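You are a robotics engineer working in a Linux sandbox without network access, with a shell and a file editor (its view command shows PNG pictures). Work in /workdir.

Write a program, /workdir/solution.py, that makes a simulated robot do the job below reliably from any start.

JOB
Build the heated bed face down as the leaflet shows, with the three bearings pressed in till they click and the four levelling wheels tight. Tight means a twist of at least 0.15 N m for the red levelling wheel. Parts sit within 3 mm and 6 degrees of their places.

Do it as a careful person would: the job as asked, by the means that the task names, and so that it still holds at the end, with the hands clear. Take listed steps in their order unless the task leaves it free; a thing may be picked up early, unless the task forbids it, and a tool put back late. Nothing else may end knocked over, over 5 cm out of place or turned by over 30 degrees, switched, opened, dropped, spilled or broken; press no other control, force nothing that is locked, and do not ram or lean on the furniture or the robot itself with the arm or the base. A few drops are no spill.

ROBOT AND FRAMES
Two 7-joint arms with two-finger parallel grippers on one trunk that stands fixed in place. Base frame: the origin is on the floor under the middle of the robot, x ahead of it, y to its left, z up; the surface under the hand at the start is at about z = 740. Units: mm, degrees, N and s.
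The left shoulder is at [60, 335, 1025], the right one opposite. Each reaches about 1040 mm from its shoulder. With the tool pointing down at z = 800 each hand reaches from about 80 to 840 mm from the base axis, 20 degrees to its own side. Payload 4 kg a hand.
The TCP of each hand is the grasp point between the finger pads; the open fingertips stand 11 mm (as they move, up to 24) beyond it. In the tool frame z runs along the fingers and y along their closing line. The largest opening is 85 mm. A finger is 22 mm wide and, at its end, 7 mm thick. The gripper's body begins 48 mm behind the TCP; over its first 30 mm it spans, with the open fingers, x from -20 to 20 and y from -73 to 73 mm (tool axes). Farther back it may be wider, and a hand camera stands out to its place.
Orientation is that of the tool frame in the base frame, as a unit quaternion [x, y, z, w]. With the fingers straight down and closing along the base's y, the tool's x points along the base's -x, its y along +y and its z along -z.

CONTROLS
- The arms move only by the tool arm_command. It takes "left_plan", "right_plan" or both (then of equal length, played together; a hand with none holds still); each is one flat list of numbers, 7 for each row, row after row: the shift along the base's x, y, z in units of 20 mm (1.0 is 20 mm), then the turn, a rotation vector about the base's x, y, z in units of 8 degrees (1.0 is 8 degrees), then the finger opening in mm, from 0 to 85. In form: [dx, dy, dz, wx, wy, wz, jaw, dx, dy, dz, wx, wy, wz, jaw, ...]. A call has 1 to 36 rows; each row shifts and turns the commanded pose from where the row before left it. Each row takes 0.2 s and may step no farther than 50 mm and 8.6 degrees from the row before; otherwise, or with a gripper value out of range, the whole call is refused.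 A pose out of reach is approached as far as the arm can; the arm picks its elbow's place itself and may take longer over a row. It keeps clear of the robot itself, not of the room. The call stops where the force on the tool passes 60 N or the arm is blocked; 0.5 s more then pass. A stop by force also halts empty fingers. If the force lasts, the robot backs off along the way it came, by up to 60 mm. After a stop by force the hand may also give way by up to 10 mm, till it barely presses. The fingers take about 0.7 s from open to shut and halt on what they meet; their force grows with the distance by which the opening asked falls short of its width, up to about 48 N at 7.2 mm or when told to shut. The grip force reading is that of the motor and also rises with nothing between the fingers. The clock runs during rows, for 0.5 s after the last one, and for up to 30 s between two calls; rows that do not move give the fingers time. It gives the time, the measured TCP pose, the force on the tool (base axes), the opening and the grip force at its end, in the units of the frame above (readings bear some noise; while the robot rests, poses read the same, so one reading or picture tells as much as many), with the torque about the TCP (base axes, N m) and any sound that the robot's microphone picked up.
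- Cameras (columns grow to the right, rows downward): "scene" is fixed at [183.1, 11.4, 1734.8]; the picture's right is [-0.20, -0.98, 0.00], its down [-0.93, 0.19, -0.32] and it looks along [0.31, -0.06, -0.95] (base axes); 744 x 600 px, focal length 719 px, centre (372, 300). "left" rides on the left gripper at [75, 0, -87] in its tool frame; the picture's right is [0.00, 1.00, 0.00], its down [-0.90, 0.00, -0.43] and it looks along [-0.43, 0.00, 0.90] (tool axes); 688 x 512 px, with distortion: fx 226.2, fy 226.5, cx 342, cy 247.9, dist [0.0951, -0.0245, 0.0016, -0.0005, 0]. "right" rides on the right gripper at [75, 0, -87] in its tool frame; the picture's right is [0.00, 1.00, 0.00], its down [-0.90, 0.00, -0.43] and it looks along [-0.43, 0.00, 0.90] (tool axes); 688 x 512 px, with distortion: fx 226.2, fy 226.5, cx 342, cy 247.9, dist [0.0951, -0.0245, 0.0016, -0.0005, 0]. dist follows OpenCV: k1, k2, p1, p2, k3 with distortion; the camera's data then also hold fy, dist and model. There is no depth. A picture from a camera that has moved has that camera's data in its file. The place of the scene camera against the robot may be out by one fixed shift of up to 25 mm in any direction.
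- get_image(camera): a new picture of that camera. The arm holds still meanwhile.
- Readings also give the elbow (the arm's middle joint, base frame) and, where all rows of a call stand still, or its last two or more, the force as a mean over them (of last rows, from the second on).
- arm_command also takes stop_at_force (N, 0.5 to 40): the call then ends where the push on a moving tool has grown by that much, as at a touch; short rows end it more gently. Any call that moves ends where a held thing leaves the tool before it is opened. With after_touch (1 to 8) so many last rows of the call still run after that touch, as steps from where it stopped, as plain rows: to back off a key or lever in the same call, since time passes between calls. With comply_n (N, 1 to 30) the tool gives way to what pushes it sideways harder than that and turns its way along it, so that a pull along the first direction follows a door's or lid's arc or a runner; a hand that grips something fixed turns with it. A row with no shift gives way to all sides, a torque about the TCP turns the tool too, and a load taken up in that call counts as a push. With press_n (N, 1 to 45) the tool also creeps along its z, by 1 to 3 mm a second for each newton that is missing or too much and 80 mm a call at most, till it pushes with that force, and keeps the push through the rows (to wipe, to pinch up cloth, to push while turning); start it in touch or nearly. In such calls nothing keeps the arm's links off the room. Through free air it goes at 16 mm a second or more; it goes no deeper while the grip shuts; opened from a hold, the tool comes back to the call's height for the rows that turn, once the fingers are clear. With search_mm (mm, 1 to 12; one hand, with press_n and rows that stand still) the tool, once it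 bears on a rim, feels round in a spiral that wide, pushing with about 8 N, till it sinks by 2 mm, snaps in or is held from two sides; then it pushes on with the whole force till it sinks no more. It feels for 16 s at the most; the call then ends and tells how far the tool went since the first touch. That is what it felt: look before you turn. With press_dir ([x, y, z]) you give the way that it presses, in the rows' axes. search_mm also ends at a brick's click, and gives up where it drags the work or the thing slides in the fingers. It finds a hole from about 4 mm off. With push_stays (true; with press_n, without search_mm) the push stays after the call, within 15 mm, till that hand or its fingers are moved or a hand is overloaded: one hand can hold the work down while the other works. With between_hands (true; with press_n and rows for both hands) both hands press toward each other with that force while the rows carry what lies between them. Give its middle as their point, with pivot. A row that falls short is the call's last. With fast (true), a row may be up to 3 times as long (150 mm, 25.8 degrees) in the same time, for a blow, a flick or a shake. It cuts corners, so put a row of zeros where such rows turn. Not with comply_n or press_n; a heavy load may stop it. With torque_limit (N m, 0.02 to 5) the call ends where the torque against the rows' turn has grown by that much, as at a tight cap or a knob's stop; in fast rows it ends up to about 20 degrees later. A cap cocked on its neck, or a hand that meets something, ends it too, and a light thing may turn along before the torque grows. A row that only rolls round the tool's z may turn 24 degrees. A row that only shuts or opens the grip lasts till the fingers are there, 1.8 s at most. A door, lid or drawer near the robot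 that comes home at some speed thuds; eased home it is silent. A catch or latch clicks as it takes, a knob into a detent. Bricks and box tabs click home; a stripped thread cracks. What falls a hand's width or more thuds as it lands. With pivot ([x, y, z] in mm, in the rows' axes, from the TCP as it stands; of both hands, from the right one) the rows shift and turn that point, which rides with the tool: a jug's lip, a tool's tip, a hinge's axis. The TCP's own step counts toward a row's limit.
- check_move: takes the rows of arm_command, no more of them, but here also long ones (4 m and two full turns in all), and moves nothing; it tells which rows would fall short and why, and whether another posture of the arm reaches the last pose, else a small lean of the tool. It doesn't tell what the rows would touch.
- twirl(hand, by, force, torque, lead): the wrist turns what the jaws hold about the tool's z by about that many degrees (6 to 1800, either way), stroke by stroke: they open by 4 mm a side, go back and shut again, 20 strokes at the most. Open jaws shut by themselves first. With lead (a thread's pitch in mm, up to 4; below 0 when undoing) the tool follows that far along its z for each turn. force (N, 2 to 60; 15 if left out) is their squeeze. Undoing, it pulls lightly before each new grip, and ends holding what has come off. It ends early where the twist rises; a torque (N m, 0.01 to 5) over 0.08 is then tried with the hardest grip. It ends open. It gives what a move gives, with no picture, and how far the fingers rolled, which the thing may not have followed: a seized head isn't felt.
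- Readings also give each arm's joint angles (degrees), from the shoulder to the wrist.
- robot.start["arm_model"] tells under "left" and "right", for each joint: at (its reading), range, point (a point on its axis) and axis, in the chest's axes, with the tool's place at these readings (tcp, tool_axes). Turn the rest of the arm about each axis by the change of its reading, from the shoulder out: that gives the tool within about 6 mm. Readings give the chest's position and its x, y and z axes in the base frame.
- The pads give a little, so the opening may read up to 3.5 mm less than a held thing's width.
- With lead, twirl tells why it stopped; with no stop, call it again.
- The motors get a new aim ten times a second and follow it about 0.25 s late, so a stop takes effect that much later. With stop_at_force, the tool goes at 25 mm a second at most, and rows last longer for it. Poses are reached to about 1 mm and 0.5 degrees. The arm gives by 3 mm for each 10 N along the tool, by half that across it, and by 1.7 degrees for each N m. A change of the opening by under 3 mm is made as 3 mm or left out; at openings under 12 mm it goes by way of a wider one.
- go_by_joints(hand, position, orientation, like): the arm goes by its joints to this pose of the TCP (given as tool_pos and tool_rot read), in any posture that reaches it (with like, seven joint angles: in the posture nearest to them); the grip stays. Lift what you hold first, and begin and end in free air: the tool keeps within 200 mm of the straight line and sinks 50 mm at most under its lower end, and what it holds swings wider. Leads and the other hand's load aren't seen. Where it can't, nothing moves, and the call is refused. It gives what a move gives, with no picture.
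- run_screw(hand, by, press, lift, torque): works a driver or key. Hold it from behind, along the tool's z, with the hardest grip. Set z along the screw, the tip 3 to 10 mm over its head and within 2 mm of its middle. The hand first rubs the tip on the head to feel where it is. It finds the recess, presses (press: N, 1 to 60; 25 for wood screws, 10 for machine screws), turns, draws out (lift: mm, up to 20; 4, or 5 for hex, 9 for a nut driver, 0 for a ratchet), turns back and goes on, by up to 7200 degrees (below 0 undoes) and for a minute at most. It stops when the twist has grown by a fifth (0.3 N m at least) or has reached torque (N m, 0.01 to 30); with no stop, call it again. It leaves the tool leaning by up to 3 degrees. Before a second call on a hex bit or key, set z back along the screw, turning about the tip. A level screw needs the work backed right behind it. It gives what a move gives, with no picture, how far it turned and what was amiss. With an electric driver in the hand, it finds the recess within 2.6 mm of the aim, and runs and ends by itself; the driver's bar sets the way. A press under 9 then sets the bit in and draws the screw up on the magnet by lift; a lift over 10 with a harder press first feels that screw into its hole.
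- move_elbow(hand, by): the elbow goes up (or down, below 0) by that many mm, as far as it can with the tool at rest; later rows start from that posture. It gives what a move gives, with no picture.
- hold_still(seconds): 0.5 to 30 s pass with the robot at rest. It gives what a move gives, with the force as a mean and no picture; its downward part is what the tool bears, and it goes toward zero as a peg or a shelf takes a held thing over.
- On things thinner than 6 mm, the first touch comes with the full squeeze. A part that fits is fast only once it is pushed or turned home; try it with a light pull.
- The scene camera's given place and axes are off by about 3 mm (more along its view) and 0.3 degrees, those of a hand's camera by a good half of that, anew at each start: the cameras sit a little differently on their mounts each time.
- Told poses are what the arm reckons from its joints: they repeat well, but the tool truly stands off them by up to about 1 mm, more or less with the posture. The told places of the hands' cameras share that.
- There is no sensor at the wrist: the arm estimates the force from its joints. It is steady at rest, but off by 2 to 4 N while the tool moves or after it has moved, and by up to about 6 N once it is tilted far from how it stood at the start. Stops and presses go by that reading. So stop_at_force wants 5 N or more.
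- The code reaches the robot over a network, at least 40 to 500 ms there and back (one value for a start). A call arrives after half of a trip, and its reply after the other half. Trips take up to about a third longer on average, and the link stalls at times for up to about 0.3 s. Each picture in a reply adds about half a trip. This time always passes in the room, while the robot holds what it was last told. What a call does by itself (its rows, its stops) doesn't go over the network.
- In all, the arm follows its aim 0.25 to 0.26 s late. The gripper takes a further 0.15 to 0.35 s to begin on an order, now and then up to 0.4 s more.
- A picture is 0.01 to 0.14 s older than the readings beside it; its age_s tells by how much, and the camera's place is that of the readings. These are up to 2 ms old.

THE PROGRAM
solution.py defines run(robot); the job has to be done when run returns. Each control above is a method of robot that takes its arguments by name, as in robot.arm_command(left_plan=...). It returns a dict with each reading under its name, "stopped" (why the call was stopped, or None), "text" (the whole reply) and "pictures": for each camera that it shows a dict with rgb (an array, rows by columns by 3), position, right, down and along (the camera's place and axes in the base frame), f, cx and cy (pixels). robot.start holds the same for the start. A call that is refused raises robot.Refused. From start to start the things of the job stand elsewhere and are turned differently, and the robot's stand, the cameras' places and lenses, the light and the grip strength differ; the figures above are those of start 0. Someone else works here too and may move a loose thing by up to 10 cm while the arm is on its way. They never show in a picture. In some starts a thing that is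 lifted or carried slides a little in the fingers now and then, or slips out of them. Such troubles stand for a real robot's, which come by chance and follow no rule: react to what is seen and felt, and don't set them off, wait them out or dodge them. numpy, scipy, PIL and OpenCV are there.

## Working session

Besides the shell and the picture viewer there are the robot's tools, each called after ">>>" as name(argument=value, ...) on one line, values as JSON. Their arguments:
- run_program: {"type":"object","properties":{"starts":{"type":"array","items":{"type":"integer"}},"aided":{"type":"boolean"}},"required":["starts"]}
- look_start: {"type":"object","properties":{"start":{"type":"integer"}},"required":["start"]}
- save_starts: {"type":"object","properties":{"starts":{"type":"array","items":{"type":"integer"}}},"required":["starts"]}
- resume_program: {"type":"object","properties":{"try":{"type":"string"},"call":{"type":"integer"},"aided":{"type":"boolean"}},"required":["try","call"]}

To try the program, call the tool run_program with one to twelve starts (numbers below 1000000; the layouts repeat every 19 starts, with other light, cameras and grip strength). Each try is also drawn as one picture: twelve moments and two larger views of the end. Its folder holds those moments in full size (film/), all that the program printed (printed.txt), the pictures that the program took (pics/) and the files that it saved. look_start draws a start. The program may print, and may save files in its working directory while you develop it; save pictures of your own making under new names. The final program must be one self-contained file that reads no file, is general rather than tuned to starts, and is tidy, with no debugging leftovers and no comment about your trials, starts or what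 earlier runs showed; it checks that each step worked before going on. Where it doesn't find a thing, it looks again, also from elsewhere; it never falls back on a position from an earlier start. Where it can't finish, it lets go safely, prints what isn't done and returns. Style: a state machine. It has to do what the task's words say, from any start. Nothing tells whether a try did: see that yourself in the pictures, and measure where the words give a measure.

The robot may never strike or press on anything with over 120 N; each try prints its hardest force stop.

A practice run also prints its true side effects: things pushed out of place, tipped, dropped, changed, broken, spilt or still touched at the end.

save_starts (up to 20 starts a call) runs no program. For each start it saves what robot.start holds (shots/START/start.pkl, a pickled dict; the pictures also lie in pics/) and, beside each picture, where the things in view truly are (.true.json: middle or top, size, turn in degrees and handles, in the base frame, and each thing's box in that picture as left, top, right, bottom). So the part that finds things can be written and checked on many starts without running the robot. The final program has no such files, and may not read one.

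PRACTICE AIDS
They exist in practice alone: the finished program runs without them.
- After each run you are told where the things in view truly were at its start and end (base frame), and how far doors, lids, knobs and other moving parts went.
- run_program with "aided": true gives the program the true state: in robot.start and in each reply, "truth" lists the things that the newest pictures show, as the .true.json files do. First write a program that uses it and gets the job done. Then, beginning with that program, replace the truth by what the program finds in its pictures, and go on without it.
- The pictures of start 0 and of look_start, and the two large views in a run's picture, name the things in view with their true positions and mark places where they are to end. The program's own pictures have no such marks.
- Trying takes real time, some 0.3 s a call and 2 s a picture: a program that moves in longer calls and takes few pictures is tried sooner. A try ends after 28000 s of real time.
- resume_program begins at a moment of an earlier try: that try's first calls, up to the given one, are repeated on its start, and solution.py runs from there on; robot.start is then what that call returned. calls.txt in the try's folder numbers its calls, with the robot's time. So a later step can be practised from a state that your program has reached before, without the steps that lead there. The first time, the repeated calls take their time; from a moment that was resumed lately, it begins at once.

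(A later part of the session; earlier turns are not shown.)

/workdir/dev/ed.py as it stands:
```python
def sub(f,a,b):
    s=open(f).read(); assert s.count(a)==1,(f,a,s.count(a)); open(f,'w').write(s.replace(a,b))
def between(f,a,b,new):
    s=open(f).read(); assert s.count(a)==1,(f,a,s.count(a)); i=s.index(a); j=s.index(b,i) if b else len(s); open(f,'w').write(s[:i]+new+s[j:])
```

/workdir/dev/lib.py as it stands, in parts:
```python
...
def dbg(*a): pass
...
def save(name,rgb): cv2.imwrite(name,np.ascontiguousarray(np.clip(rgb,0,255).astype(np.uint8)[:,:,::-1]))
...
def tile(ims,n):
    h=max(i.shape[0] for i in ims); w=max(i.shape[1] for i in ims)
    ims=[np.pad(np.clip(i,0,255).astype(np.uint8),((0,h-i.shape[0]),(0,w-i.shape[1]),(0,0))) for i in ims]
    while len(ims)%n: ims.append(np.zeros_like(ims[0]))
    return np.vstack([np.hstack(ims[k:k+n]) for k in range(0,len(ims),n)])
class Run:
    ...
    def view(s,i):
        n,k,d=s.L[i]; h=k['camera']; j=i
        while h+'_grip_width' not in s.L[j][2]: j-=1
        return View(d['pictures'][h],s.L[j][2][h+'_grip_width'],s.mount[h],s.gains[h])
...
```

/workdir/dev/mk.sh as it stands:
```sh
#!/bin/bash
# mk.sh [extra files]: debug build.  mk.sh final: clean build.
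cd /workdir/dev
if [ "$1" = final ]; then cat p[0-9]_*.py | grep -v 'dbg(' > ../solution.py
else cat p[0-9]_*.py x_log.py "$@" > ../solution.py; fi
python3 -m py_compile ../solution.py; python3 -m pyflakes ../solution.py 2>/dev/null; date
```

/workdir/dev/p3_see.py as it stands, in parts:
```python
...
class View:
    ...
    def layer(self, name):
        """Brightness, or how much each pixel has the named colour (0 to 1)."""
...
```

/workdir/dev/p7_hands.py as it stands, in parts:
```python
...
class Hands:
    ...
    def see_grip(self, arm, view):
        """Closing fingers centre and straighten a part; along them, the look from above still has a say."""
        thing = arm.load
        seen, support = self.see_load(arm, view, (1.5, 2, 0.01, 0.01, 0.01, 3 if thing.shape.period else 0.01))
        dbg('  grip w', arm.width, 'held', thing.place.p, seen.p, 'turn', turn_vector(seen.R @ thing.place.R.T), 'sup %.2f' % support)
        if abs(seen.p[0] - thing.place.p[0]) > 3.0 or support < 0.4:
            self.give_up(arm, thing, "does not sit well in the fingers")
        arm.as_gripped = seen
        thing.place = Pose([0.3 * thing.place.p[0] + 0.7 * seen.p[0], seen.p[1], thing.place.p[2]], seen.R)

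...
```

View /workdir/runs/027_start114/film.png

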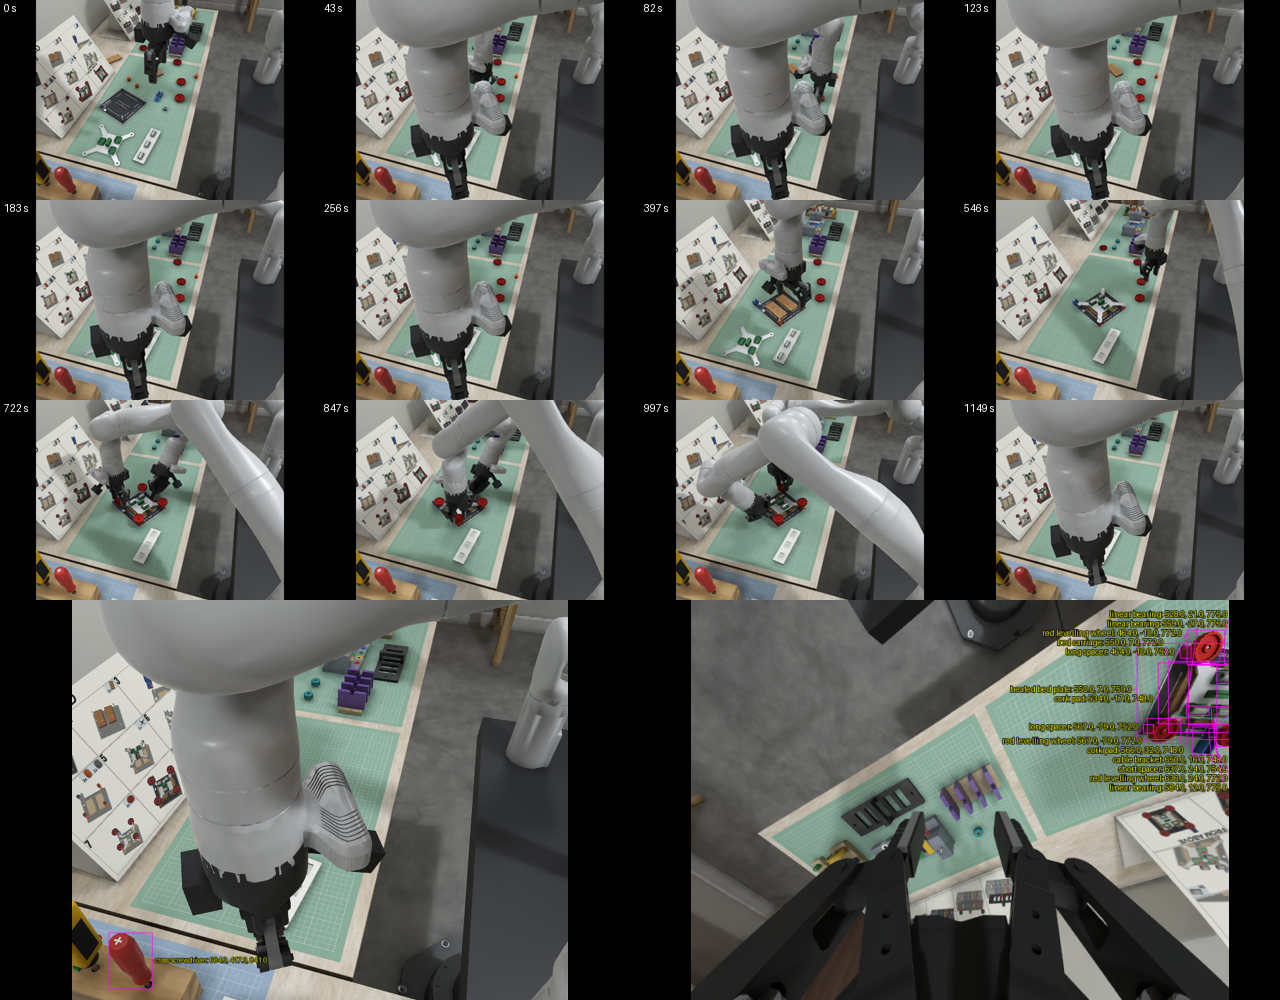

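```bash
cd /workdir/runs && python3 - <<'E'
import glob,re,collections
D=collections.defaultdict(list); C=collections.defaultdict(list)
for f in sorted(glob.glob('0[12][0-9]_*/dbg.txt')):
    if not f.startswith(('018','019','022','026','027')): continue
    for l in open(f):
        if l.startswith('PICK'): name=re.match(r'PICK (.*?) (left|right)',l).group(1)
        elif l.startswith('  grip w'): D[name].append((float(l.split()[-1]),f[:12]))
        elif l.startswith('  check'): C[name].append((float(l.split()[-3]),float(l.split()[-1]),f[:12]))
for k,v in D.items(): print(k,len(v),sorted(v)[:5])
for k,v in C.items(): print('check',k,len(v),sorted(v)[:3],sorted(v,key=lambda t:t[1])[:3])
E
grep -A14 'does not sit well' 027_start111/dbg.txt | cut -c1-150 | head -5; grep -n 'grip w 13' 027_start111/dbg.txt | cut -c1-150
cd ../dev; python3 - <<'E'
from lib import *
R=Run('/workdir/runs/027_start111')
ims=[]
for i in (191,195):
    v=R.view(i); ims.append(cv2.resize(v.rgb[180:380,240:440]*1.2,None,fx=3,fy=3,interpolation=cv2.INTER_CUBIC))
ims.append(cv2.resize(np.dstack([v.layer('grey')]*3)[180:380,240:440]*255,None,fx=3,fy=3))
save('/tmp/a.png',tile(ims,3))
E
```

```text
cork pad 64 [(0.74, '018_start1/d'), (0.79, '022_start44/'), (0.82, '022_start38/'), (0.87, '027_start115'), (0.9, '019_start9/d')]
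cable bracket 30 [(0.66, '022_start47/'), (0.67, '022_start38/'), (0.7, '018_start9/d'), (0.74, '027_start112'), (0.74, '027_start114')]
long spacer 91 [(0.57, '018_start2/d'), (0.58, '022_start39/'), (0.58, '022_start42/'), (0.59, '019_start4/d'), (0.62, '018_start1/d')]
short spacer 30 [(0.33, '027_start111'), (0.43, '018_start9/d'), (0.45, '027_start111'), (0.56, '026_start108'), (0.58, '019_start12/')]
carriage 30 [(0.6, '019_start12/'), (0.6, '027_start114'), (0.61, '022_start41/'), (0.62, '018_start3/d'), (0.63, '019_start11/')]
levelling wheel 114 [(0.44, '022_start39/'), (0.44, '022_start47/'), (0.49, '022_start45/'), (0.52, '018_start1/d'), (0.53, '019_start12/')]
check cork pad 61 [(0.54, 0.99, '019_start7/d'), (0.59, 1.0, '022_start41/'), (0.61, 0.99, '022_start38/')] [(0.76, 0.98, '019_start10/'), (0.75, 0.98, '019_start11/'), (0.86, 0.98, '019_start12/')]
check cable bracket 30 [(0.69, 0.95, '027_start112'), (0.7, 0.96, '022_start42/'), (0.71, 0.82, '022_start46/')] [(0.71, 0.82, '022_start46/'), (0.74, 0.84, '022_start41/'), (0.82, 0.91, '019_start8/d')]
check long spacer 89 [(0.47, 0.65, '018_start3/d'), (0.49, 0.69, '019_start4/d'), (0.51, 0.69, '027_start114')] [(0.47, 0.65, '018_start3/d'), (0.57, 0.67, '019_start3/d'), (0.56, 0.67, '027_start113')]
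check short spacer 29 [(0.41, 0.24, '019_start12/'), (0.46, 0.19, '022_start41/'), (0.49, 0.47, '027_start114')] [(0.46, 0.19, '022_start41/'), (0.41, 0.24, '019_start12/'), (0.57, 0.33, '019_start8/d')]
check carriage 29 [(0.54, 0.83, '022_start43/'), (0.58, 0.59, '019_start12/'), (0.61, 0.91, '018_start3/d')] [(0.58, 0.59, '019_start12/'), (0.62, 0.6, '022_start44/'), (0.64, 0.68, '019_start11/')]
check levelling wheel 111 [(0.82, 0.93, '019_start12/'), (0.83, 0.93, '019_start3/d'), (0.87, 0.95, '022_start43/')] [(0.91, 0.91, '022_start45/'), (0.82, 0.93, '019_start12/'), (0.83, 0.93, '019_start3/d')]
SETBACK the short spacer does not sit well in the fingers
== recover call 196 t=376.8
== retrieve call 196 t=376.8
  #199 look right
  #201 look right
109:  grip w 13.5 held [ 1.06  0.49 29.69] [ 1.25  0.06 29.69] turn [-0. -0.  0.] sup 0.68
128:  grip w 13.2 held [-0.04  0.18 29.74] [-0.03  0.29 29.74] turn [-0. -0.  0.] sup 0.98
174:  grip w 13.5 held [ 0.73  0.2  28.  ] [ 0.66  0.4  28.  ] turn [0. 0. 0.] sup 0.33
203:  grip w 13.5 held [ 0.12 -0.17 27.99] [ 0.82 -0.43 27.99] turn [ 0. -0. -0.] sup 0.45
```

View /tmp/a.png

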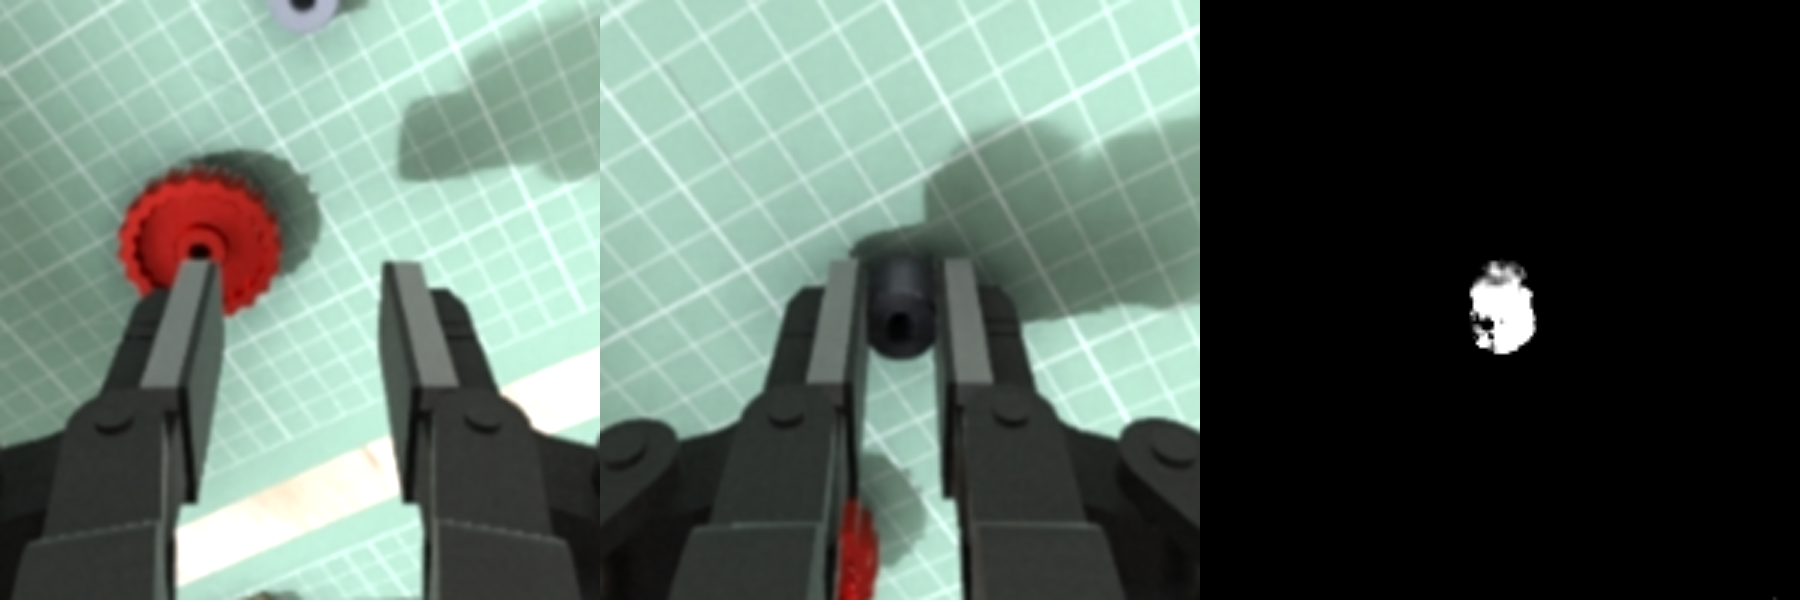

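```bash
cd /workdir/dev && python3 - <<'E'
from ed import *
sub('p7_hands.py','> 3.0 or support < 0.4:','> 3.0 or support < 0.25:')
E
bash mk.sh final && python3 lint.py && mkdir -p old/v28 && cp p[0-9]_*.py old/v28/ && cp ../solution.py old/final_b.py && grep -n -iE 'start [0-9]|trial run|earlier run|debug|TODO' ../solution.py | head
```

```text
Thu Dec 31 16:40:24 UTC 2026
attrs never read set()
undefined set()
lines 2104 longest 132 0
['import functools', 'import itertools', 'import cv2', 'import numpy as np', 'from scipy import fft, ndimage', 'from scipy.optimize import least_squares', 'from scipy.spatial.transform import Rotation']
```

>>> run_program(starts=[117,118,119,120,121,122,123,124,125,126])

```text
start 117: the program ran to its end; ended at 1018 s after 636 calls; force stops 0; side effects: none; picture: runs/028_start117/film.png
truly, at the start (base frame, mm): heated bed plate middle [656.0, 79.0, 759.0], turned 161.0 degrees; cork pad middle [663.0, -147.0, 745.0], turned -93.0 degrees; cork pad middle [729.0, -213.0, 745.0], turned -97.0 degrees; cable bracket middle [423.0, 4.0, 748.0], turned 162.0 degrees; short spacer middle [732.0, -46.0, 747.0], turned -4.0 degrees; long spacer middle [627.0, -86.0, 749.0], turned -53.0 degrees; long spacer middle [437.0, -109.0, 749.0], turned 166.0 degrees; long spacer middle [498.0, -207.0, 749.0], turned 63.0 degrees; bed carriage middle [662.0, 307.0, 751.0], turned 33.0 degrees; red levelling wheel middle [633.0, -300.0, 747.0], turned -131.0 degrees; red levelling wheel middle [553.0, -62.0, 747.0], turned -52.0 degrees; red levelling wheel middle [473.0, 101.0, 747.0], turned -150.0 degrees; red levelling wheel middle [399.0, -158.0, 747.0], turned -89.0 degrees; linear bearing middle [448.0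, 292.0, 752.0], turned -91.0 degrees; linear bearing middle [448.0, 242.0, 752.0], turned -91.0 degrees; linear bearing middle [447.0, 192.0, 752.0], turned -91.0 degrees
truly, at the end (base frame, mm): heated bed plate middle [590.0, 67.0, 759.0], turned 159.0 degrees; cork pad middle [563.0, 78.0, 748.0], turned -20.0 degrees; cork pad middle [618.0, 56.0, 748.0], turned -20.0 degrees; cable bracket middle [620.0, -29.0, 749.0], turned 159.0 degrees; short spacer middle [626.0, -14.0, 754.0], turned -119.0 degrees; long spacer middle [510.0, 30.0, 752.0], turned -148.0 degrees; long spacer middle [670.0, 103.0, 752.0], turned 131.0 degrees; bed carriage middle [590.0, 67.0, 772.0], turned 159.0 degrees; red levelling wheel middle [626.0, -13.0, 772.0], turned 132.0 degrees; red levelling wheel middle [669.0, 103.0, 772.0], turned 43.0 degrees; red levelling wheel middle [510.0, 30.0, 772.0], turned -8.0 degrees; red levelling wheel middle [553.0, 146.0, 772.0], turned 139.0 degrees; linear bearing middle [560.0, 51.0, 775.0], turned -21.0 degrees; linear bearing middle [603.0, 34.0, 775.0], turned -20.0 degrees; linear bearing middle [600.0, 91.0, 775.0], turned 159.0 degrees; cross screwdriver middle [604.0, 467.0, 841.0], turned 0.0 degrees
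The heated bed is built.

start 118: the program ran to its end; ended at 1044 s after 677 calls; force stops 0; side effects: none; picture: runs/028_start118/film.png
truly, at the start (base frame, mm): heated bed plate middle [585.0, -94.0, 759.0], turned -156.0 degrees; cork pad middle [416.0, 16.0, 745.0], turned 83.0 degrees; cork pad middle [743.0, -308.0, 745.0], turned 40.0 degrees; cable bracket middle [528.0, 78.0, 748.0], turned 177.0 degrees; short spacer middle [605.0, 46.0, 747.0], turned 85.0 degrees; long spacer middle [423.0, -212.0, 749.0], turned -8.0 degrees; long spacer middle [376.0, -232.0, 749.0], turned -104.0 degrees; long spacer middle [644.0, 89.0, 749.0], turned -95.0 degrees; bed carriage middle [665.0, 207.0, 751.0], turned -177.0 degrees; red levelling wheel middle [524.0, -251.0, 747.0], turned 159.0 degrees; red levelling wheel middle [433.0, -271.0, 747.0], turned -90.0 degrees; red levelling wheel middle [619.0, -363.0, 747.0], turned -126.0 degrees; red levelling wheel middle [535.0, -342.0, 747.0], turned 87.0 degrees; linear bearing middle [427.0, 242.0, 752.0], turned -79.0 degrees; linear bearing middle [436.0, 192.0, 752.0], turned -79.0 degrees; linear bearing middle [445.0, 143.0, 752.0], turned -79.0 degrees
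truly, at the end (base frame, mm): heated bed plate middle [590.0, -95.0, 759.0], turned -158.0 degrees; cork pad middle [563.0, -104.0, 748.0], turned 22.0 degrees; cork pad middle [618.0, -84.0, 748.0], turned -157.0 degrees; cable bracket middle [677.0, -144.0, 749.0], turned -158.0 degrees; short spacer middle [671.0, -129.0, 754.0], turned 44.0 degrees; long spacer middle [557.0, -175.0, 752.0], turned -61.0 degrees; long spacer middle [509.0, -60.0, 752.0], turned -128.0 degrees; long spacer middle [625.0, -13.0, 752.0], turned -57.0 degrees; bed carriage middle [591.0, -94.0, 772.0], turned -158.0 degrees; red levelling wheel middle [556.0, -175.0, 772.0], turned 63.0 degrees; red levelling wheel middle [671.0, -129.0, 772.0], turned -47.0 degrees; red levelling wheel middle [624.0, -14.0, 772.0], turned 9.0 degrees; red levelling wheel middle [509.0, -61.0, 772.0], turned -45.0 degrees; linear bearing middle [579.0, -127.0, 775.0], turned 22.0 degrees; linear bearing middle [622.0, -110.0, 775.0], turned 22.0 degrees; linear bearing middle [581.0, -70.0, 775.0], turned -158.0 degrees
Setback: the bearing slipped out of the fingers
The heated bed is built.

start 119: the program ran to its end; ended at 1273 s after 694 calls; force stops 0; side effects: none; picture: runs/028_start119/film.png
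truly, at the start (base frame, mm): heated bed plate middle [708.0, -30.0, 759.0], turned -1.0 degrees; cork pad middle [838.0, -285.0, 745.0], turned 179.0 degrees; cork pad middle [744.0, -376.0, 745.0], turned 163.0 degrees; cable bracket middle [564.0, -201.0, 748.0], turned 108.0 degrees; short spacer middle [844.0, -47.0, 747.0], turned -67.0 degrees; long spacer middle [526.0, -92.0, 749.0], turned 111.0 degrees; long spacer middle [581.0, -76.0, 749.0], turned -110.0 degrees; long spacer middle [555.0, -29.0, 749.0], turned -164.0 degrees; bed carriage middle [695.0, 157.0, 751.0], turned -109.0 degrees; red levelling wheel middle [643.0, -201.0, 747.0], turned -128.0 degrees; red levelling wheel middle [726.0, -244.0, 747.0], turned -30.0 degrees; red levelling wheel middle [466.0, -295.0, 747.0], turned 34.0 degrees; red levelling wheel middle [541.0, -314.0, 747.0], turned 135.0 degrees; linear bearing middle [520.0, 197.0, 752.0], turned -71.0 degrees; linear bearing middle [536.0, 150.0, 752.0], turned -71.0 degrees; linear bearing middle [552.0, 102.0, 752.0], turned -71.0 degrees
truly, at the end (base frame, mm): heated bed plate middle [580.0, -54.0, 759.0], turned -12.0 degrees; cork pad middle [608.0, -61.0, 748.0], turned -12.0 degrees; cork pad middle [549.0, -48.0, 748.0], turned 168.0 degrees; cable bracket middle [535.0, 36.0, 749.0], turned -10.0 degrees; short spacer middle [532.0, 20.0, 754.0], turned 24.0 degrees; long spacer middle [627.0, -128.0, 752.0], turned -22.0 degrees; long spacer middle [505.0, -101.0, 752.0], turned 162.0 degrees; long spacer middle [653.0, -7.0, 752.0], turned 3.0 degrees; bed carriage middle [579.0, -55.0, 772.0], turned -12.0 degrees; red levelling wheel middle [627.0, -128.0, 772.0], turned 158.0 degrees; red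 levelling wheel middle [506.0, -102.0, 772.0], turned 27.0 degrees; red levelling wheel middle [653.0, -7.0, 772.0], turned -155.0 degrees; red levelling wheel middle [532.0, 19.0, 772.0], turned -114.0 degrees; linear bearing middle [607.0, -34.0, 775.0], turned 168.0 degrees; linear bearing middle [562.0, -25.0, 775.0], turned 168.0 degrees; linear bearing middle [573.0, -80.0, 775.0], turned -12.0 degrees
Setback: the cork pad is not between the fingers
The heated bed is built.

start 120: the program ran to its end; ended at 1021 s after 641 calls; force stops 0; side effects: none; picture: runs/028_start120/film.png
truly, at the start (base frame, mm): heated bed plate middle [567.0, 32.0, 759.0], turned -93.0 degrees; cork pad middle [700.0, -61.0, 745.0], turned 161.0 degrees; cork pad middle [758.0, -236.0, 745.0], turned 2.0 degrees; cable bracket middle [390.0, 256.0, 748.0], turned 170.0 degrees; short spacer middle [438.0, 88.0, 747.0], turned -180.0 degrees; long spacer middle [479.0, -224.0, 749.0], turned -161.0 degrees; long spacer middle [762.0, -2.0, 749.0], turned -79.0 degrees; long spacer middle [391.0, -32.0, 749.0], turned 92.0 degrees; bed carriage middle [678.0, 217.0, 751.0], turned 170.0 degrees; red levelling wheel middle [536.0, -274.0, 747.0], turned 6.0 degrees; red levelling wheel middle [563.0, -128.0, 747.0], turned 47.0 degrees; red levelling wheel middle [483.0, -154.0, 747.0], turned -158.0 degrees; red levelling wheel middle [388.0, 16.0, 747.0], turned 97.0 degrees; linear bearing middle [454.0, 253.0, 752.0], turned -84.0 degrees; linear bearing middle [460.0, 203.0, 752.0], turned -84.0 degrees; linear bearing middle [465.0, 153.0, 752.0], turned -84.0 degrees
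truly, at the end (base frame, mm): heated bed plate middle [570.0, 30.0, 759.0], turned -95.0 degrees; cork pad middle [572.0, 60.0, 748.0], turned -95.0 degrees; cork pad middle [567.0, 1.0, 748.0], turned 85.0 degrees; cable bracket middle [653.0, 85.0, 749.0], turned -95.0 degrees; short spacer middle [637.0, 87.0, 754.0], turned 115.0 degrees; long spacer middle [626.0, -37.0, 752.0], turned -163.0 degrees; long spacer middle [503.0, -27.0, 752.0], turned 42.0 degrees; bed carriage middle [570.0, 30.0, 772.0], turned -95.0 degrees; red levelling wheel middle [627.0, -37.0, 772.0], turned 18.0 degrees; red levelling wheel middle [513.0, 97.0, 772.0], turned -71.0 degrees; red levelling wheel middle [637.0, 87.0, 772.0], turned 176.0 degrees; red levelling wheel middle [503.0, -27.0, 773.0], turned 145.0 degrees; linear bearing middle [598.0, 51.0, 775.0], turned -95.0 degrees; linear bearing middle [594.0, 5.0, 775.0], turned 85.0 degrees; linear bearing middle [545.0, 32.0, 775.0], turned -95.0 degrees; lane divider middle [500.0, -418.0, 773.0], turned -90.0 degrees
Setback: the cork pad slipped out of the fingers
The heated bed is built.

start 121: the program ran to its end; ended at 967 s after 612 calls; force stops 0; side effects: none; picture: runs/028_start121/film.png
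truly, at the start (base frame, mm): heated bed plate middle [595.0, 43.0, 759.0], turned -96.0 degrees; cork pad middle [733.0, -90.0, 745.0], turned -108.0 degrees; cork pad middle [790.0, -240.0, 745.0], turned -70.0 degrees; cable bracket middle [750.0, 67.0, 748.0], turned -31.0 degrees; short spacer middle [493.0, -95.0, 747.0], turned -98.0 degrees; long spacer middle [421.0, 11.0, 749.0], turned -78.0 degrees; long spacer middle [413.0, 169.0, 749.0], turned -151.0 degrees; long spacer middle [560.0, -96.0, 749.0], turned -105.0 degrees; bed carriage middle [601.0, 242.0, 751.0], turned -165.0 degrees; red levelling wheel middle [590.0, -154.0, 747.0], turned 173.0 degrees; red levelling wheel middle [581.0, -307.0, 747.0], turned 92.0 degrees; red levelling wheel middle [411.0, -286.0, 747.0], turned 6.0 degrees; red levelling wheel middle [447.0, -205.0, 747.0], turned -46.0 degrees; linear bearing middle [466.0, 305.0, 752.0], turned -88.0 degrees; linear bearing middle [467.0, 255.0, 752.0], turned -88.0 degrees; linear bearing middle [469.0, 205.0, 752.0], turned -88.0 degrees
truly, at the end (base frame, mm): heated bed plate middle [598.0, 42.0, 759.0], turned -97.0 degrees; cork pad middle [601.0, 72.0, 748.0], turned 82.0 degrees; cork pad middle [593.0, 13.0, 748.0], turned -97.0 degrees; cable bracket middle [684.0, 94.0, 749.0], turned -98.0 degrees; long spacer middle [652.0, -28.0, 752.0], turned 79.0 degrees; long spacer middle [529.0, -11.0, 752.0], turned 112.0 degrees; bed carriage middle [598.0, 43.0, 772.0], turned -97.0 degrees; red levelling wheel middle [651.0, -27.0, 774.0], turned 143.0 degrees; red levelling wheel middle [528.0, -11.0, 772.0], turned 18.0 degrees; red levelling wheel middle [544.0, 112.0, 772.0], turned -159.0 degrees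; red levelling wheel middle [667.0, 96.0, 772.0], turned -37.0 degrees; linear bearing middle [620.0, 17.0, 775.0], turned -97.0 degrees; linear bearing middle [626.0, 62.0, 775.0], turned 83.0 degrees; linear bearing middle [572.0, 46.0, 775.0], turned -97.0 degrees; cross screwdriver middle [604.0, 467.0, 841.0], turned 0.0 degrees; lane divider middle [500.0, -418.0, 773.0], turned -90.0 degrees
The heated bed is built.

start 122: the program ran to its end; ended at 1259 s after 652 calls; force stops 0; side effects: none; picture: runs/028_start122/film.png
truly, at the start (base frame, mm): heated bed plate middle [607.0, 149.0, 759.0], turned 94.0 degrees; cork pad middle [377.0, -107.0, 745.0], turned -1.0 degrees; cork pad middle [550.0, -20.0, 745.0], turned 85.0 degrees; cable bracket middle [680.0, 17.0, 748.0], turned -73.0 degrees; short spacer middle [375.0, 296.0, 747.0], turned 28.0 degrees; long spacer middle [728.0, -90.0, 749.0], turned -121.0 degrees; long spacer middle [560.0, -226.0, 749.0], turned 87.0 degrees; long spacer middle [494.0, -127.0, 749.0], turned 90.0 degrees; bed carriage middle [639.0, 376.0, 751.0], turned -163.0 degrees; red levelling wheel middle [595.0, -97.0, 747.0], turned -27.0 degrees; red levelling wheel middle [461.0, 97.0, 747.0], turned -113.0 degrees; red levelling wheel middle [491.0, -184.0, 747.0], turned 106.0 degrees; red levelling wheel middle [453.0, -48.0, 747.0], turned 32.0 degrees; linear bearing middle [488.0, 361.0, 752.0], turned -89.0 degrees; linear bearing middle [489.0, 311.0, 752.0], turned -89.0 degrees; linear bearing middle [491.0, 261.0, 752.0], turned -89.0 degrees
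truly, at the end (base frame, mm): heated bed plate middle [493.0, 89.0, 759.0], turned 77.0 degrees; cork pad middle [486.0, 60.0, 748.0], turned -102.0 degrees; cork pad middle [499.0, 118.0, 748.0], turned 79.0 degrees; cable bracket middle [402.0, 45.0, 749.0], turned 77.0 degrees; short spacer middle [418.0, 41.0, 754.0], turned 13.0 degrees; long spacer middle [566.0, 136.0, 752.0], turned -85.0 degrees; long spacer middle [540.0, 14.0, 752.0], turned 148.0 degrees; long spacer middle [445.0, 163.0, 752.0], turned -30.0 degrees; bed carriage middle [493.0, 88.0, 772.0], turned 77.0 degrees; red levelling wheel middle [539.0, 14.0, 772.0], turned -159.0 degrees; red levelling wheel middle [418.0, 42.0, 772.0], turned -165.0 degrees; red levelling wheel middle [567.0, 135.0, 772.0], turned -145.0 degrees; red levelling wheel middle [446.0, 163.0, 772.0], turned -36.0 degrees; linear bearing middle [473.0, 117.0, 775.0], turned -103.0 degrees; linear bearing middle [463.0, 72.0, 775.0], turned -103.0 degrees; linear bearing middle [518.0, 83.0, 775.0], turned -103.0 degrees
The heated bed is built.

start 123: the program ran to its end; ended at 1160 s after 425 calls; force stops 0; side effects: none; picture: runs/028_start123/film.png
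truly, at the start (base frame, mm): heated bed plate middle [650.0, 68.0, 759.0], turned -92.0 degrees; cork pad middle [750.0, -87.0, 745.0], turned -180.0 degrees; cork pad middle [839.0, -227.0, 745.0], turned 102.0 degrees; cable bracket middle [440.0, 247.0, 748.0], turned 96.0 degrees; short spacer middle [782.0, 5.0, 747.0], turned -156.0 degrees; long spacer middle [421.0, -208.0, 749.0], turned 28.0 degrees; long spacer middle [516.0, 59.0, 749.0], turned 14.0 degrees; long spacer middle [500.0, -142.0, 749.0], turned 147.0 degrees; bed carriage middle [667.0, 271.0, 751.0], turned 13.0 degrees; red levelling wheel middle [642.0, -237.0, 747.0], turned 133.0 degrees; red levelling wheel middle [468.0, -71.0, 747.0], turned -44.0 degrees; red levelling wheel middle [656.0, -88.0, 747.0], turned -42.0 degrees; red levelling wheel middle [460.0, 56.0, 747.0], turned -26.0 degrees; linear bearing middle [529.0, 348.0, 752.0], turned -91.0 degrees; linear bearing middle [528.0, 298.0, 752.0], turned -91.0 degrees; linear bearing middle [528.0, 248.0, 752.0], turned -91.0 degrees
truly, at the end (base frame, mm): heated bed plate middle [509.0, 57.0, 759.0], turned -79.0 degrees; cork pad middle [750.0, -87.0, 745.0], turned -180.0 degrees; cork pad middle [839.0, -227.0, 745.0], turned 102.0 degrees; cable bracket middle [440.0, 247.0, 748.0], turned 96.0 degrees; short spacer middle [782.0, 5.0, 747.0], turned -156.0 degrees; long spacer middle [421.0, -208.0, 749.0], turned 28.0 degrees; long spacer middle [543.0, -99.0, 749.0], turned 14.0 degrees; long spacer middle [500.0, -142.0, 749.0], turned 147.0 degrees; bed carriage middle [667.0, 271.0, 751.0], turned 13.0 degrees; red levelling wheel middle [642.0, -237.0, 747.0], turned 133.0 degrees; red levelling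 wheel middle [468.0, -71.0, 747.0], turned -44.0 degrees; red levelling wheel middle [656.0, -88.0, 747.0], turned -42.0 degrees; red levelling wheel middle [492.0, 178.0, 747.0], turned 49.0 degrees; linear bearing middle [529.0, 348.0, 752.0], turned -91.0 degrees; linear bearing middle [528.0, 298.0, 752.0], turned -91.0 degrees; linear bearing middle [528.0, 248.0, 752.0], turned -91.0 degrees
Setback: the left arm was stopped on its way
Setback: the left arm was stopped on its way
Setback: the left arm was stopped on its way
Setback: the left arm was stopped on its way
Setback: the left arm was stopped on its way
Setback: the left arm was stopped on its way
Setback: the left arm was stopped on its way
Setback: the left arm was stopped on its way
Setback: the left arm was stopped on its way
Setback: the left arm was stopped on its way
Setback: the left arm was stopped on its way
Setback: the left arm was stopped on its way
Setback: the left arm was stopped on its way
Not done: a cork pad is not fitted; a cork pad is not fitted; a cable bracket is not fitted; a long spacer is not fitted; a long spacer is not fitted; a long spacer is not fitted; a short spacer is not fitted; a carriage is not fitted; a bearing is not fitted; a bearing is not fitted; a bearing is not fitted; a levelling wheel is not fitted; a levelling wheel is not fitted; a levelling wheel is not fitted; a levelling wheel is not fitted; a wheel is not tight; a wheel is not tight; a wheel is not tight; a wheel is not tight

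start 124: the program ran to its end; ended at 1220 s after 641 calls; force stops 0; side effects: none; picture: runs/028_start124/film.png
truly, at the start (base frame, mm): heated bed plate middle [640.0, 72.0, 759.0], turned 90.0 degrees; cork pad middle [780.0, 64.0, 745.0], turned -22.0 degrees; cork pad middle [502.0, -61.0, 745.0], turned 97.0 degrees; cable bracket middle [675.0, -61.0, 748.0], turned 125.0 degrees; short spacer middle [611.0, -44.0, 747.0], turned 101.0 degrees; long spacer middle [505.0, 162.0, 749.0], turned 167.0 degrees; long spacer middle [463.0, 6.0, 749.0], turned 20.0 degrees; long spacer middle [693.0, -131.0, 749.0], turned -152.0 degrees; bed carriage middle [675.0, 265.0, 751.0], turned -179.0 degrees; red levelling wheel middle [481.0, -167.0, 747.0], turned -68.0 degrees; red levelling wheel middle [602.0, -183.0, 747.0], turned -79.0 degrees; red levelling wheel middle [497.0, 76.0, 747.0], turned 25.0 degrees; red levelling wheel middle [772.0, -269.0, 747.0], turned -173.0 degrees; linear bearing middle [444.0, 334.0, 752.0], turned -57.0 degrees; linear bearing middle [471.0, 292.0, 752.0], turned -57.0 degrees; linear bearing middle [498.0, 250.0, 752.0], turned -57.0 degrees
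truly, at the end (base frame, mm): heated bed plate middle [604.0, 58.0, 759.0], turned 84.0 degrees; cork pad middle [607.0, 87.0, 748.0], turned -96.0 degrees; cork pad middle [599.0, 29.0, 748.0], turned 84.0 degrees; cable bracket middle [519.0, 5.0, 749.0], turned 83.0 degrees; short spacer middle [535.0, 3.0, 754.0], turned 20.0 degrees; long spacer middle [549.0, 127.0, 752.0], turned -18.0 degrees; long spacer middle [658.0, -11.0, 752.0], turned -172.0 degrees; bed carriage middle [604.0, 57.0, 772.0], turned 84.0 degrees; red levelling wheel middle [535.0, 3.0, 772.0], turned -69.0 degrees; red levelling wheel middle [658.0, -11.0, 772.0], turned -110.0 degrees; red levelling wheel middle [672.0, 112.0, 772.0], turned 111.0 degrees; red levelling wheel middle [549.0, 126.0, 772.0], turned -34.0 degrees; linear bearing middle [576.0, 38.0, 775.0], turned -96.0 degrees; linear bearing middle [581.0, 83.0, 775.0], turned -96.0 degrees; linear bearing middle [630.0, 55.0, 775.0], turned -96.0 degrees; lane divider middle [550.0, -404.0, 773.0], turned -90.0 degrees
The heated bed is built.

start 125: the program ran to its end; ended at 1068 s after 620 calls; force stops 0; side effects: none; picture: runs/028_start125/film.png
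truly, at the start (base frame, mm): heated bed plate middle [592.0, 19.0, 759.0], turned -86.0 degrees; cork pad middle [527.0, -139.0, 745.0], turned 27.0 degrees; cork pad middle [709.0, -271.0, 745.0], turned 119.0 degrees; cable bracket middle [391.0, 181.0, 748.0], turned -93.0 degrees; short spacer middle [384.0, 28.0, 747.0], turned 127.0 degrees; long spacer middle [481.0, -39.0, 749.0], turned -92.0 degrees; long spacer middle [422.0, -164.0, 749.0], turned 70.0 degrees; long spacer middle [374.0, -230.0, 749.0], turned 137.0 degrees; bed carriage middle [609.0, 222.0, 751.0], turned -122.0 degrees; red levelling wheel middle [831.0, -196.0, 747.0], turned 134.0 degrees; red levelling wheel middle [413.0, -37.0, 747.0], turned 138.0 degrees; red levelling wheel middle [711.0, -125.0, 747.0], turned 24.0 degrees; red levelling wheel middle [445.0, -280.0, 747.0], turned 12.0 degrees; linear bearing middle [471.0, 294.0, 752.0], turned -88.0 degrees; linear bearing middle [472.0, 244.0, 752.0], turned -88.0 degrees; linear bearing middle [473.0, 194.0, 752.0], turned -88.0 degrees
truly, at the end (base frame, mm): heated bed plate middle [593.0, 20.0, 759.0], turned -91.0 degrees; cork pad middle [592.0, 50.0, 748.0], turned -90.0 degrees; cork pad middle [592.0, -9.0, 748.0], turned -90.0 degrees; cable bracket middle [672.0, 81.0, 749.0], turned -90.0 degrees; short spacer middle [656.0, 81.0, 754.0], turned -56.0 degrees; long spacer middle [654.0, -43.0, 752.0], turned -109.0 degrees; long spacer middle [531.0, 83.0, 752.0], turned -5.0 degrees; long spacer middle [530.0, -42.0, 752.0], turned 166.0 degrees; bed carriage middle [593.0, 20.0, 772.0], turned -91.0 degrees; red levelling wheel middle [530.0, -41.0, 772.0], turned -18.0 degrees; red levelling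 wheel middle [656.0, 81.0, 772.0], turned -32.0 degrees; red levelling wheel middle [654.0, -43.0, 772.0], turned -55.0 degrees; red levelling wheel middle [532.0, 83.0, 772.0], turned -145.0 degrees; linear bearing middle [620.0, 43.0, 775.0], turned -91.0 degrees; linear bearing middle [619.0, -3.0, 775.0], turned 90.0 degrees; linear bearing middle [567.0, 20.0, 775.0], turned -91.0 degrees
Setback: the cork pad is not between the fingers
The heated bed is built.

start 126: the program ran to its end; ended at 1037 s after 614 calls; force stops 0; side effects: none; picture: runs/028_start126/film.png
truly, at the start (base frame, mm): heated bed plate middle [626.0, 203.0, 759.0], turned -119.0 degrees; cork pad middle [697.0, -7.0, 745.0], turned -178.0 degrees; cork pad middle [716.0, -185.0, 745.0], turned -141.0 degrees; cable bracket middle [619.0, -46.0, 748.0], turned -51.0 degrees; short spacer middle [395.0, -64.0, 747.0], turned -118.0 degrees; long spacer middle [621.0, 22.0, 749.0], turned -157.0 degrees; long spacer middle [388.0, -148.0, 749.0], turned -85.0 degrees; long spacer middle [523.0, -91.0, 749.0], turned -115.0 degrees; bed carriage middle [592.0, 423.0, 751.0], turned -92.0 degrees; red levelling wheel middle [399.0, 136.0, 747.0], turned -41.0 degrees; red levelling wheel middle [578.0, -126.0, 747.0], turned 167.0 degrees; red levelling wheel middle [455.0, -156.0, 747.0], turned -129.0 degrees; red levelling wheel middle [403.0, 42.0, 747.0], turned 173.0 degrees; linear bearing middle [426.0, 333.0, 752.0], turned -103.0 degrees; linear bearing middle [415.0, 284.0, 752.0], turned -103.0 degrees; linear bearing middle [403.0, 235.0, 752.0], turned -103.0 degrees
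truly, at the end (base frame, mm): heated bed plate middle [539.0, 119.0, 759.0], turned -101.0 degrees; cork pad middle [544.0, 149.0, 748.0], turned -100.0 degrees; cork pad middle [533.0, 90.0, 748.0], turned 80.0 degrees; cable bracket middle [627.0, 165.0, 749.0], turned -101.0 degrees; long spacer middle [466.0, 70.0, 752.0], turned 72.0 degrees; long spacer middle [588.0, 46.0, 752.0], turned -3.0 degrees; long spacer middle [490.0, 191.0, 752.0], turned 159.0 degrees; bed carriage middle [538.0, 119.0, 772.0], turned -101.0 degrees; red levelling wheel middle [466.0, 70.0, 773.0], turned 8.0 degrees; red levelling wheel middle [588.0, 47.0, 772.0], turned 129.0 degrees; red levelling wheel middle [489.0, 192.0, 772.0], turned 72.0 degrees; red levelling wheel middle [611.0, 169.0, 772.0], turned -35.0 degrees; linear bearing middle [568.0, 137.0, 775.0], turned 79.0 degrees; linear bearing middle [560.0, 92.0, 775.0], turned 79.0 degrees; linear bearing middle [513.0, 124.0, 775.0], turned -101.0 degrees; lane divider middle [500.0, -354.0, 773.0], turned -90.0 degrees
Setback: the cable bracket is not between the fingers
The heated bed is built.
```

```bash
cd /workdir/runs && ls 028_start123 028_start121 | head -20; sed -n '50,95p' 028_start123/calls.txt | cut -c1-200
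```

```text
028_start121:
calls.txt
film
film.png
pics
printed.txt
solution.py

028_start123:
calls.txt
film
film.png
pics
printed.txt
solution.py
50 129.9 s get_image
51 134.4 s arm_command
52 138.0 s arm_command
53 138.5 s get_image
54 140.9 s arm_command
55 141.4 s get_image
56 153.3 s arm_command
57 153.7 s get_image
58 155.3 s arm_command
59 158.4 s arm_command
60 160.2 s arm_command
61 163.3 s arm_command
62 165.1 s arm_command
63 166.8 s arm_command
64 167.2 s get_image
65 174.0 s arm_command
66 174.5 s get_image
67 176.1 s arm_command
68 179.2 s arm_command
69 181.3 s arm_command
70 184.7 s arm_command
71 186.4 s arm_command
72 188.0 s arm_command
73 188.5 s get_image
74 196.7 s arm_command
75 197.2 s get_image
76 200.8 s arm_command
77 201.2 s get_image
78 204.7 s arm_command
79 205.2 s get_image
80 208.6 s arm_command
81 209.2 s get_image
82 212.6 s arm_command
83 213.1 s get_image
84 222.5 s arm_command
85 224.1 s arm_command
86 228.8 s arm_command
87 229.3 s get_image
88 232.7 s arm_command
89 233.2 s get_image
90 236.7 s arm_command
91 237.2 s get_image
92 240.6 s arm_command
93 241.2 s get_image
94 244.1 s arm_command
95 252.7 s arm_command
```

```bash
cd /workdir/runs && grep -n -E 'torque_limit' 028_start121/calls.txt | cut -c1-220 | head -30; tail -3 028_start121/calls.txt | cut -c1-200
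```

```text
610 960.2 s arm_command
611 961.2 s arm_command
612 967.3 s arm_command
```

```bash
cd /workdir/dev && sed -i 's/if s.setbacks//' x_log.py && cat > x_few.py <<'E'
MOST_SETBACKS = 2
E
bash mk.sh x_few.py; awk '{print $1,$2,$4}' ../runs/028_start121/calls.txt | sed -n '440,612p' | awk '{printf "%s:%s%s ", $1,$2,($3=="get_image"?"*":"")}' | cut -c1-2500
```

```text
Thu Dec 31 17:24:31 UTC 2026
440:679.8 441:681.1 442:686.5 443:687.4 444:688.2 445:689.0 446:689.9 447:691.1 448:692.7 449:693.8 450:695.1 451:695.9 452:696.8 453:697.6 454:698.4 455:699.3 456:701.4 457:702.2 458:703.1 459:703.9 460:704.7 461:706.0 462:707.0 463:711.3 464:711.4* 465:716.8 466:716.9* 467:718.3 468:719.3 469:720.1 470:721.0 471:721.8 472:723.5 473:725.1 474:733.5 475:734.7 476:739.8 477:740.6 478:741.5 479:742.3 480:743.2 481:744.4 482:749.6 483:750.8 484:755.9 485:756.8 486:757.6 487:758.4 488:759.3 489:760.1 490:762.0 491:762.9 492:763.7 493:764.6 494:765.4 495:766.2 496:767.1 497:767.9 498:768.8 499:769.6 500:770.4 501:771.7 502:773.1 503:777.4 504:778.7 505:783.7 506:784.6 507:786.0 508:790.2 509:791.3 510:793.9 511:794.8 512:795.6 513:796.4 514:797.3 515:799.2 516:800.1 517:800.9 518:801.7 519:802.6 520:803.4 521:804.5 522:805.3 523:806.1 524:807.0 525:807.8 526:809.1 527:810.2 528:818.6 529:819.5 530:820.3 531:824.0 532:830.7 533:830.9* 534:833.2 535:834.5 536:837.9 537:839.5 538:843.5 539:843.7* 540:844.6 541:845.7 542:846.5 543:847.4 544:848.2 545:849.9 546:851.2 547:856.9 548:858.1 549:863.8 550:864.6 551:865.6 552:867.3 553:868.2 554:869.0 555:869.8 556:870.7 557:871.5 558:872.3 559:873.2 560:874.0 561:874.9 562:875.7 563:877.0 564:878.1 565:881.0 566:881.1* 567:882.2 568:883.3 569:884.1 570:885.0 571:886.6 572:887.9 573:893.7 574:895.0 575:900.4 576:901.2 577:902.6 578:907.8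 579:909.8 580:915.2 581:916.1 582:917.3 583:923.2 584:924.4 585:929.8 586:930.7 587:931.5 588:932.8 589:935.3 590:936.5 591:938.9 592:939.7 593:940.6 594:941.4 595:942.2 596:944.0 597:945.0 598:945.8 599:946.7 600:947.5 601:948.4 602:949.2 603:950.0 604:950.9 605:951.7 606:952.5 607:953.8 608:955.0 609:959.4 610:960.2 611:961.2 612:967.3 
```

>>> run_program(starts=[123,121], aided=true)

```text
start 123: the program ran to its end; ended at 319 s after 116 calls; force stops 0; side effects: none; picture: runs/029_start123/film.png
truly, at the start (base frame, mm): heated bed plate middle [650.0, 68.0, 759.0], turned -92.0 degrees; cork pad middle [750.0, -87.0, 745.0], turned -180.0 degrees; cork pad middle [839.0, -227.0, 745.0], turned 102.0 degrees; cable bracket middle [440.0, 247.0, 748.0], turned 96.0 degrees; short spacer middle [782.0, 5.0, 747.0], turned -156.0 degrees; long spacer middle [421.0, -208.0, 749.0], turned 28.0 degrees; long spacer middle [516.0, 59.0, 749.0], turned 14.0 degrees; long spacer middle [500.0, -142.0, 749.0], turned 147.0 degrees; bed carriage middle [667.0, 271.0, 751.0], turned 13.0 degrees; red levelling wheel middle [642.0, -237.0, 747.0], turned 133.0 degrees; red levelling wheel middle [468.0, -71.0, 747.0], turned -44.0 degrees; red levelling wheel middle [656.0, -88.0, 747.0], turned -42.0 degrees; red levelling wheel middle [460.0, 56.0, 747.0], turned -26.0 degrees; linear bearing middle [529.0, 348.0, 752.0], turned -91.0 degrees; linear bearing middle [528.0, 298.0, 752.0], turned -91.0 degrees; linear bearing middle [528.0, 248.0, 752.0], turned -91.0 degrees
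truly, at the end (base frame, mm): heated bed plate middle [531.0, 48.0, 759.0], turned -65.0 degrees; cork pad middle [750.0, -87.0, 745.0], turned -180.0 degrees; cork pad middle [839.0, -227.0, 745.0], turned 102.0 degrees; cable bracket middle [440.0, 247.0, 748.0], turned 96.0 degrees; short spacer middle [782.0, 5.0, 747.0], turned -156.0 degrees; long spacer middle [421.0, -208.0, 749.0], turned 28.0 degrees; long spacer middle [543.0, -101.0, 749.0], turned 14.0 degrees; long spacer middle [500.0, -142.0, 749.0], turned 147.0 degrees; bed carriage middle [667.0, 271.0, 751.0], turned 13.0 degrees; red levelling wheel middle [642.0, -237.0, 747.0], turned 133.0 degrees; red levelling wheel middle [468.0, -71.0, 747.0], turned -44.0 degrees; red levelling wheel middle [656.0, -88.0, 747.0], turned -42.0 degrees; red levelling wheel middle [491.0, 178.0, 747.0], turned 49.0 degrees; linear bearing middle [529.0, 348.0, 752.0], turned -91.0 degrees; linear bearing middle [528.0, 298.0, 752.0], turned -91.0 degrees; linear bearing middle [528.0, 248.0, 752.0], turned -91.0 degrees
Setback: the left arm was stopped on its way
Setback: the left arm was stopped on its way
Setback: the left arm was stopped on its way
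Not done: a cork pad is not fitted; a cork pad is not fitted; a cable bracket is not fitted; a long spacer is not fitted; a long spacer is not fitted; a long spacer is not fitted; a short spacer is not fitted; a carriage is not fitted; a bearing is not fitted; a bearing is not fitted; a bearing is not fitted; a levelling wheel is not fitted; a levelling wheel is not fitted; a levelling wheel is not fitted; a levelling wheel is not fitted; a wheel is not tight; a wheel is not tight; a wheel is not tight; a wheel is not tight

start 121: the program ran to its end; ended at 1033 s after 629 calls; force stops 0; side effects: none; picture: runs/029_start121/film.png
truly, at the start (base frame, mm): heated bed plate middle [595.0, 43.0, 759.0], turned -96.0 degrees; cork pad middle [733.0, -90.0, 745.0], turned -108.0 degrees; cork pad middle [790.0, -240.0, 745.0], turned -70.0 degrees; cable bracket middle [750.0, 67.0, 748.0], turned -31.0 degrees; short spacer middle [493.0, -95.0, 747.0], turned -98.0 degrees; long spacer middle [421.0, 11.0, 749.0], turned -78.0 degrees; long spacer middle [413.0, 169.0, 749.0], turned -151.0 degrees; long spacer middle [560.0, -96.0, 749.0], turned -105.0 degrees; bed carriage middle [601.0, 242.0, 751.0], turned -165.0 degrees; red levelling wheel middle [590.0, -154.0, 747.0], turned 173.0 degrees; red levelling wheel middle [581.0, -307.0, 747.0], turned 92.0 degrees; red levelling wheel middle [411.0, -286.0, 747.0], turned 6.0 degrees; red levelling wheel middle [447.0, -205.0, 747.0], turned -46.0 degrees; linear bearing middle [466.0, 305.0, 752.0], turned -88.0 degrees; linear bearing middle [467.0, 255.0, 752.0], turned -88.0 degrees; linear bearing middle [469.0, 205.0, 752.0], turned -88.0 degrees
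truly, at the end (base frame, mm): heated bed plate middle [596.0, 42.0, 759.0], turned -98.0 degrees; cork pad middle [599.0, 71.0, 748.0], turned -98.0 degrees; cork pad middle [591.0, 12.0, 748.0], turned -97.0 degrees; cable bracket middle [682.0, 93.0, 749.0], turned -98.0 degrees; short spacer middle [666.0, 94.0, 754.0], turned -30.0 degrees; long spacer middle [649.0, -28.0, 752.0], turned 63.0 degrees; long spacer middle [526.0, -12.0, 752.0], turned 110.0 degrees; bed carriage middle [596.0, 41.0, 772.0], turned -98.0 degrees; red levelling wheel middle [526.0, -11.0, 773.0], turned 50.0 degrees; red levelling wheel middle [649.0, -28.0, 772.0], turned 89.0 degrees; red levelling wheel middle [543.0, 112.0, 772.0], turned -144.0 degrees; red levelling wheel middle [666.0, 94.0, 772.0], turned -48.0 degrees; linear bearing middle [625.0, 61.0, 775.0], turned -98.0 degrees; linear bearing middle [570.0, 45.0, 775.0], turned -98.0 degrees; linear bearing middle [619.0, 15.0, 775.0], turned 82.0 degrees; cross screwdriver middle [604.0, 467.0, 841.0], turned 0.0 degrees
The heated bed is built.
```

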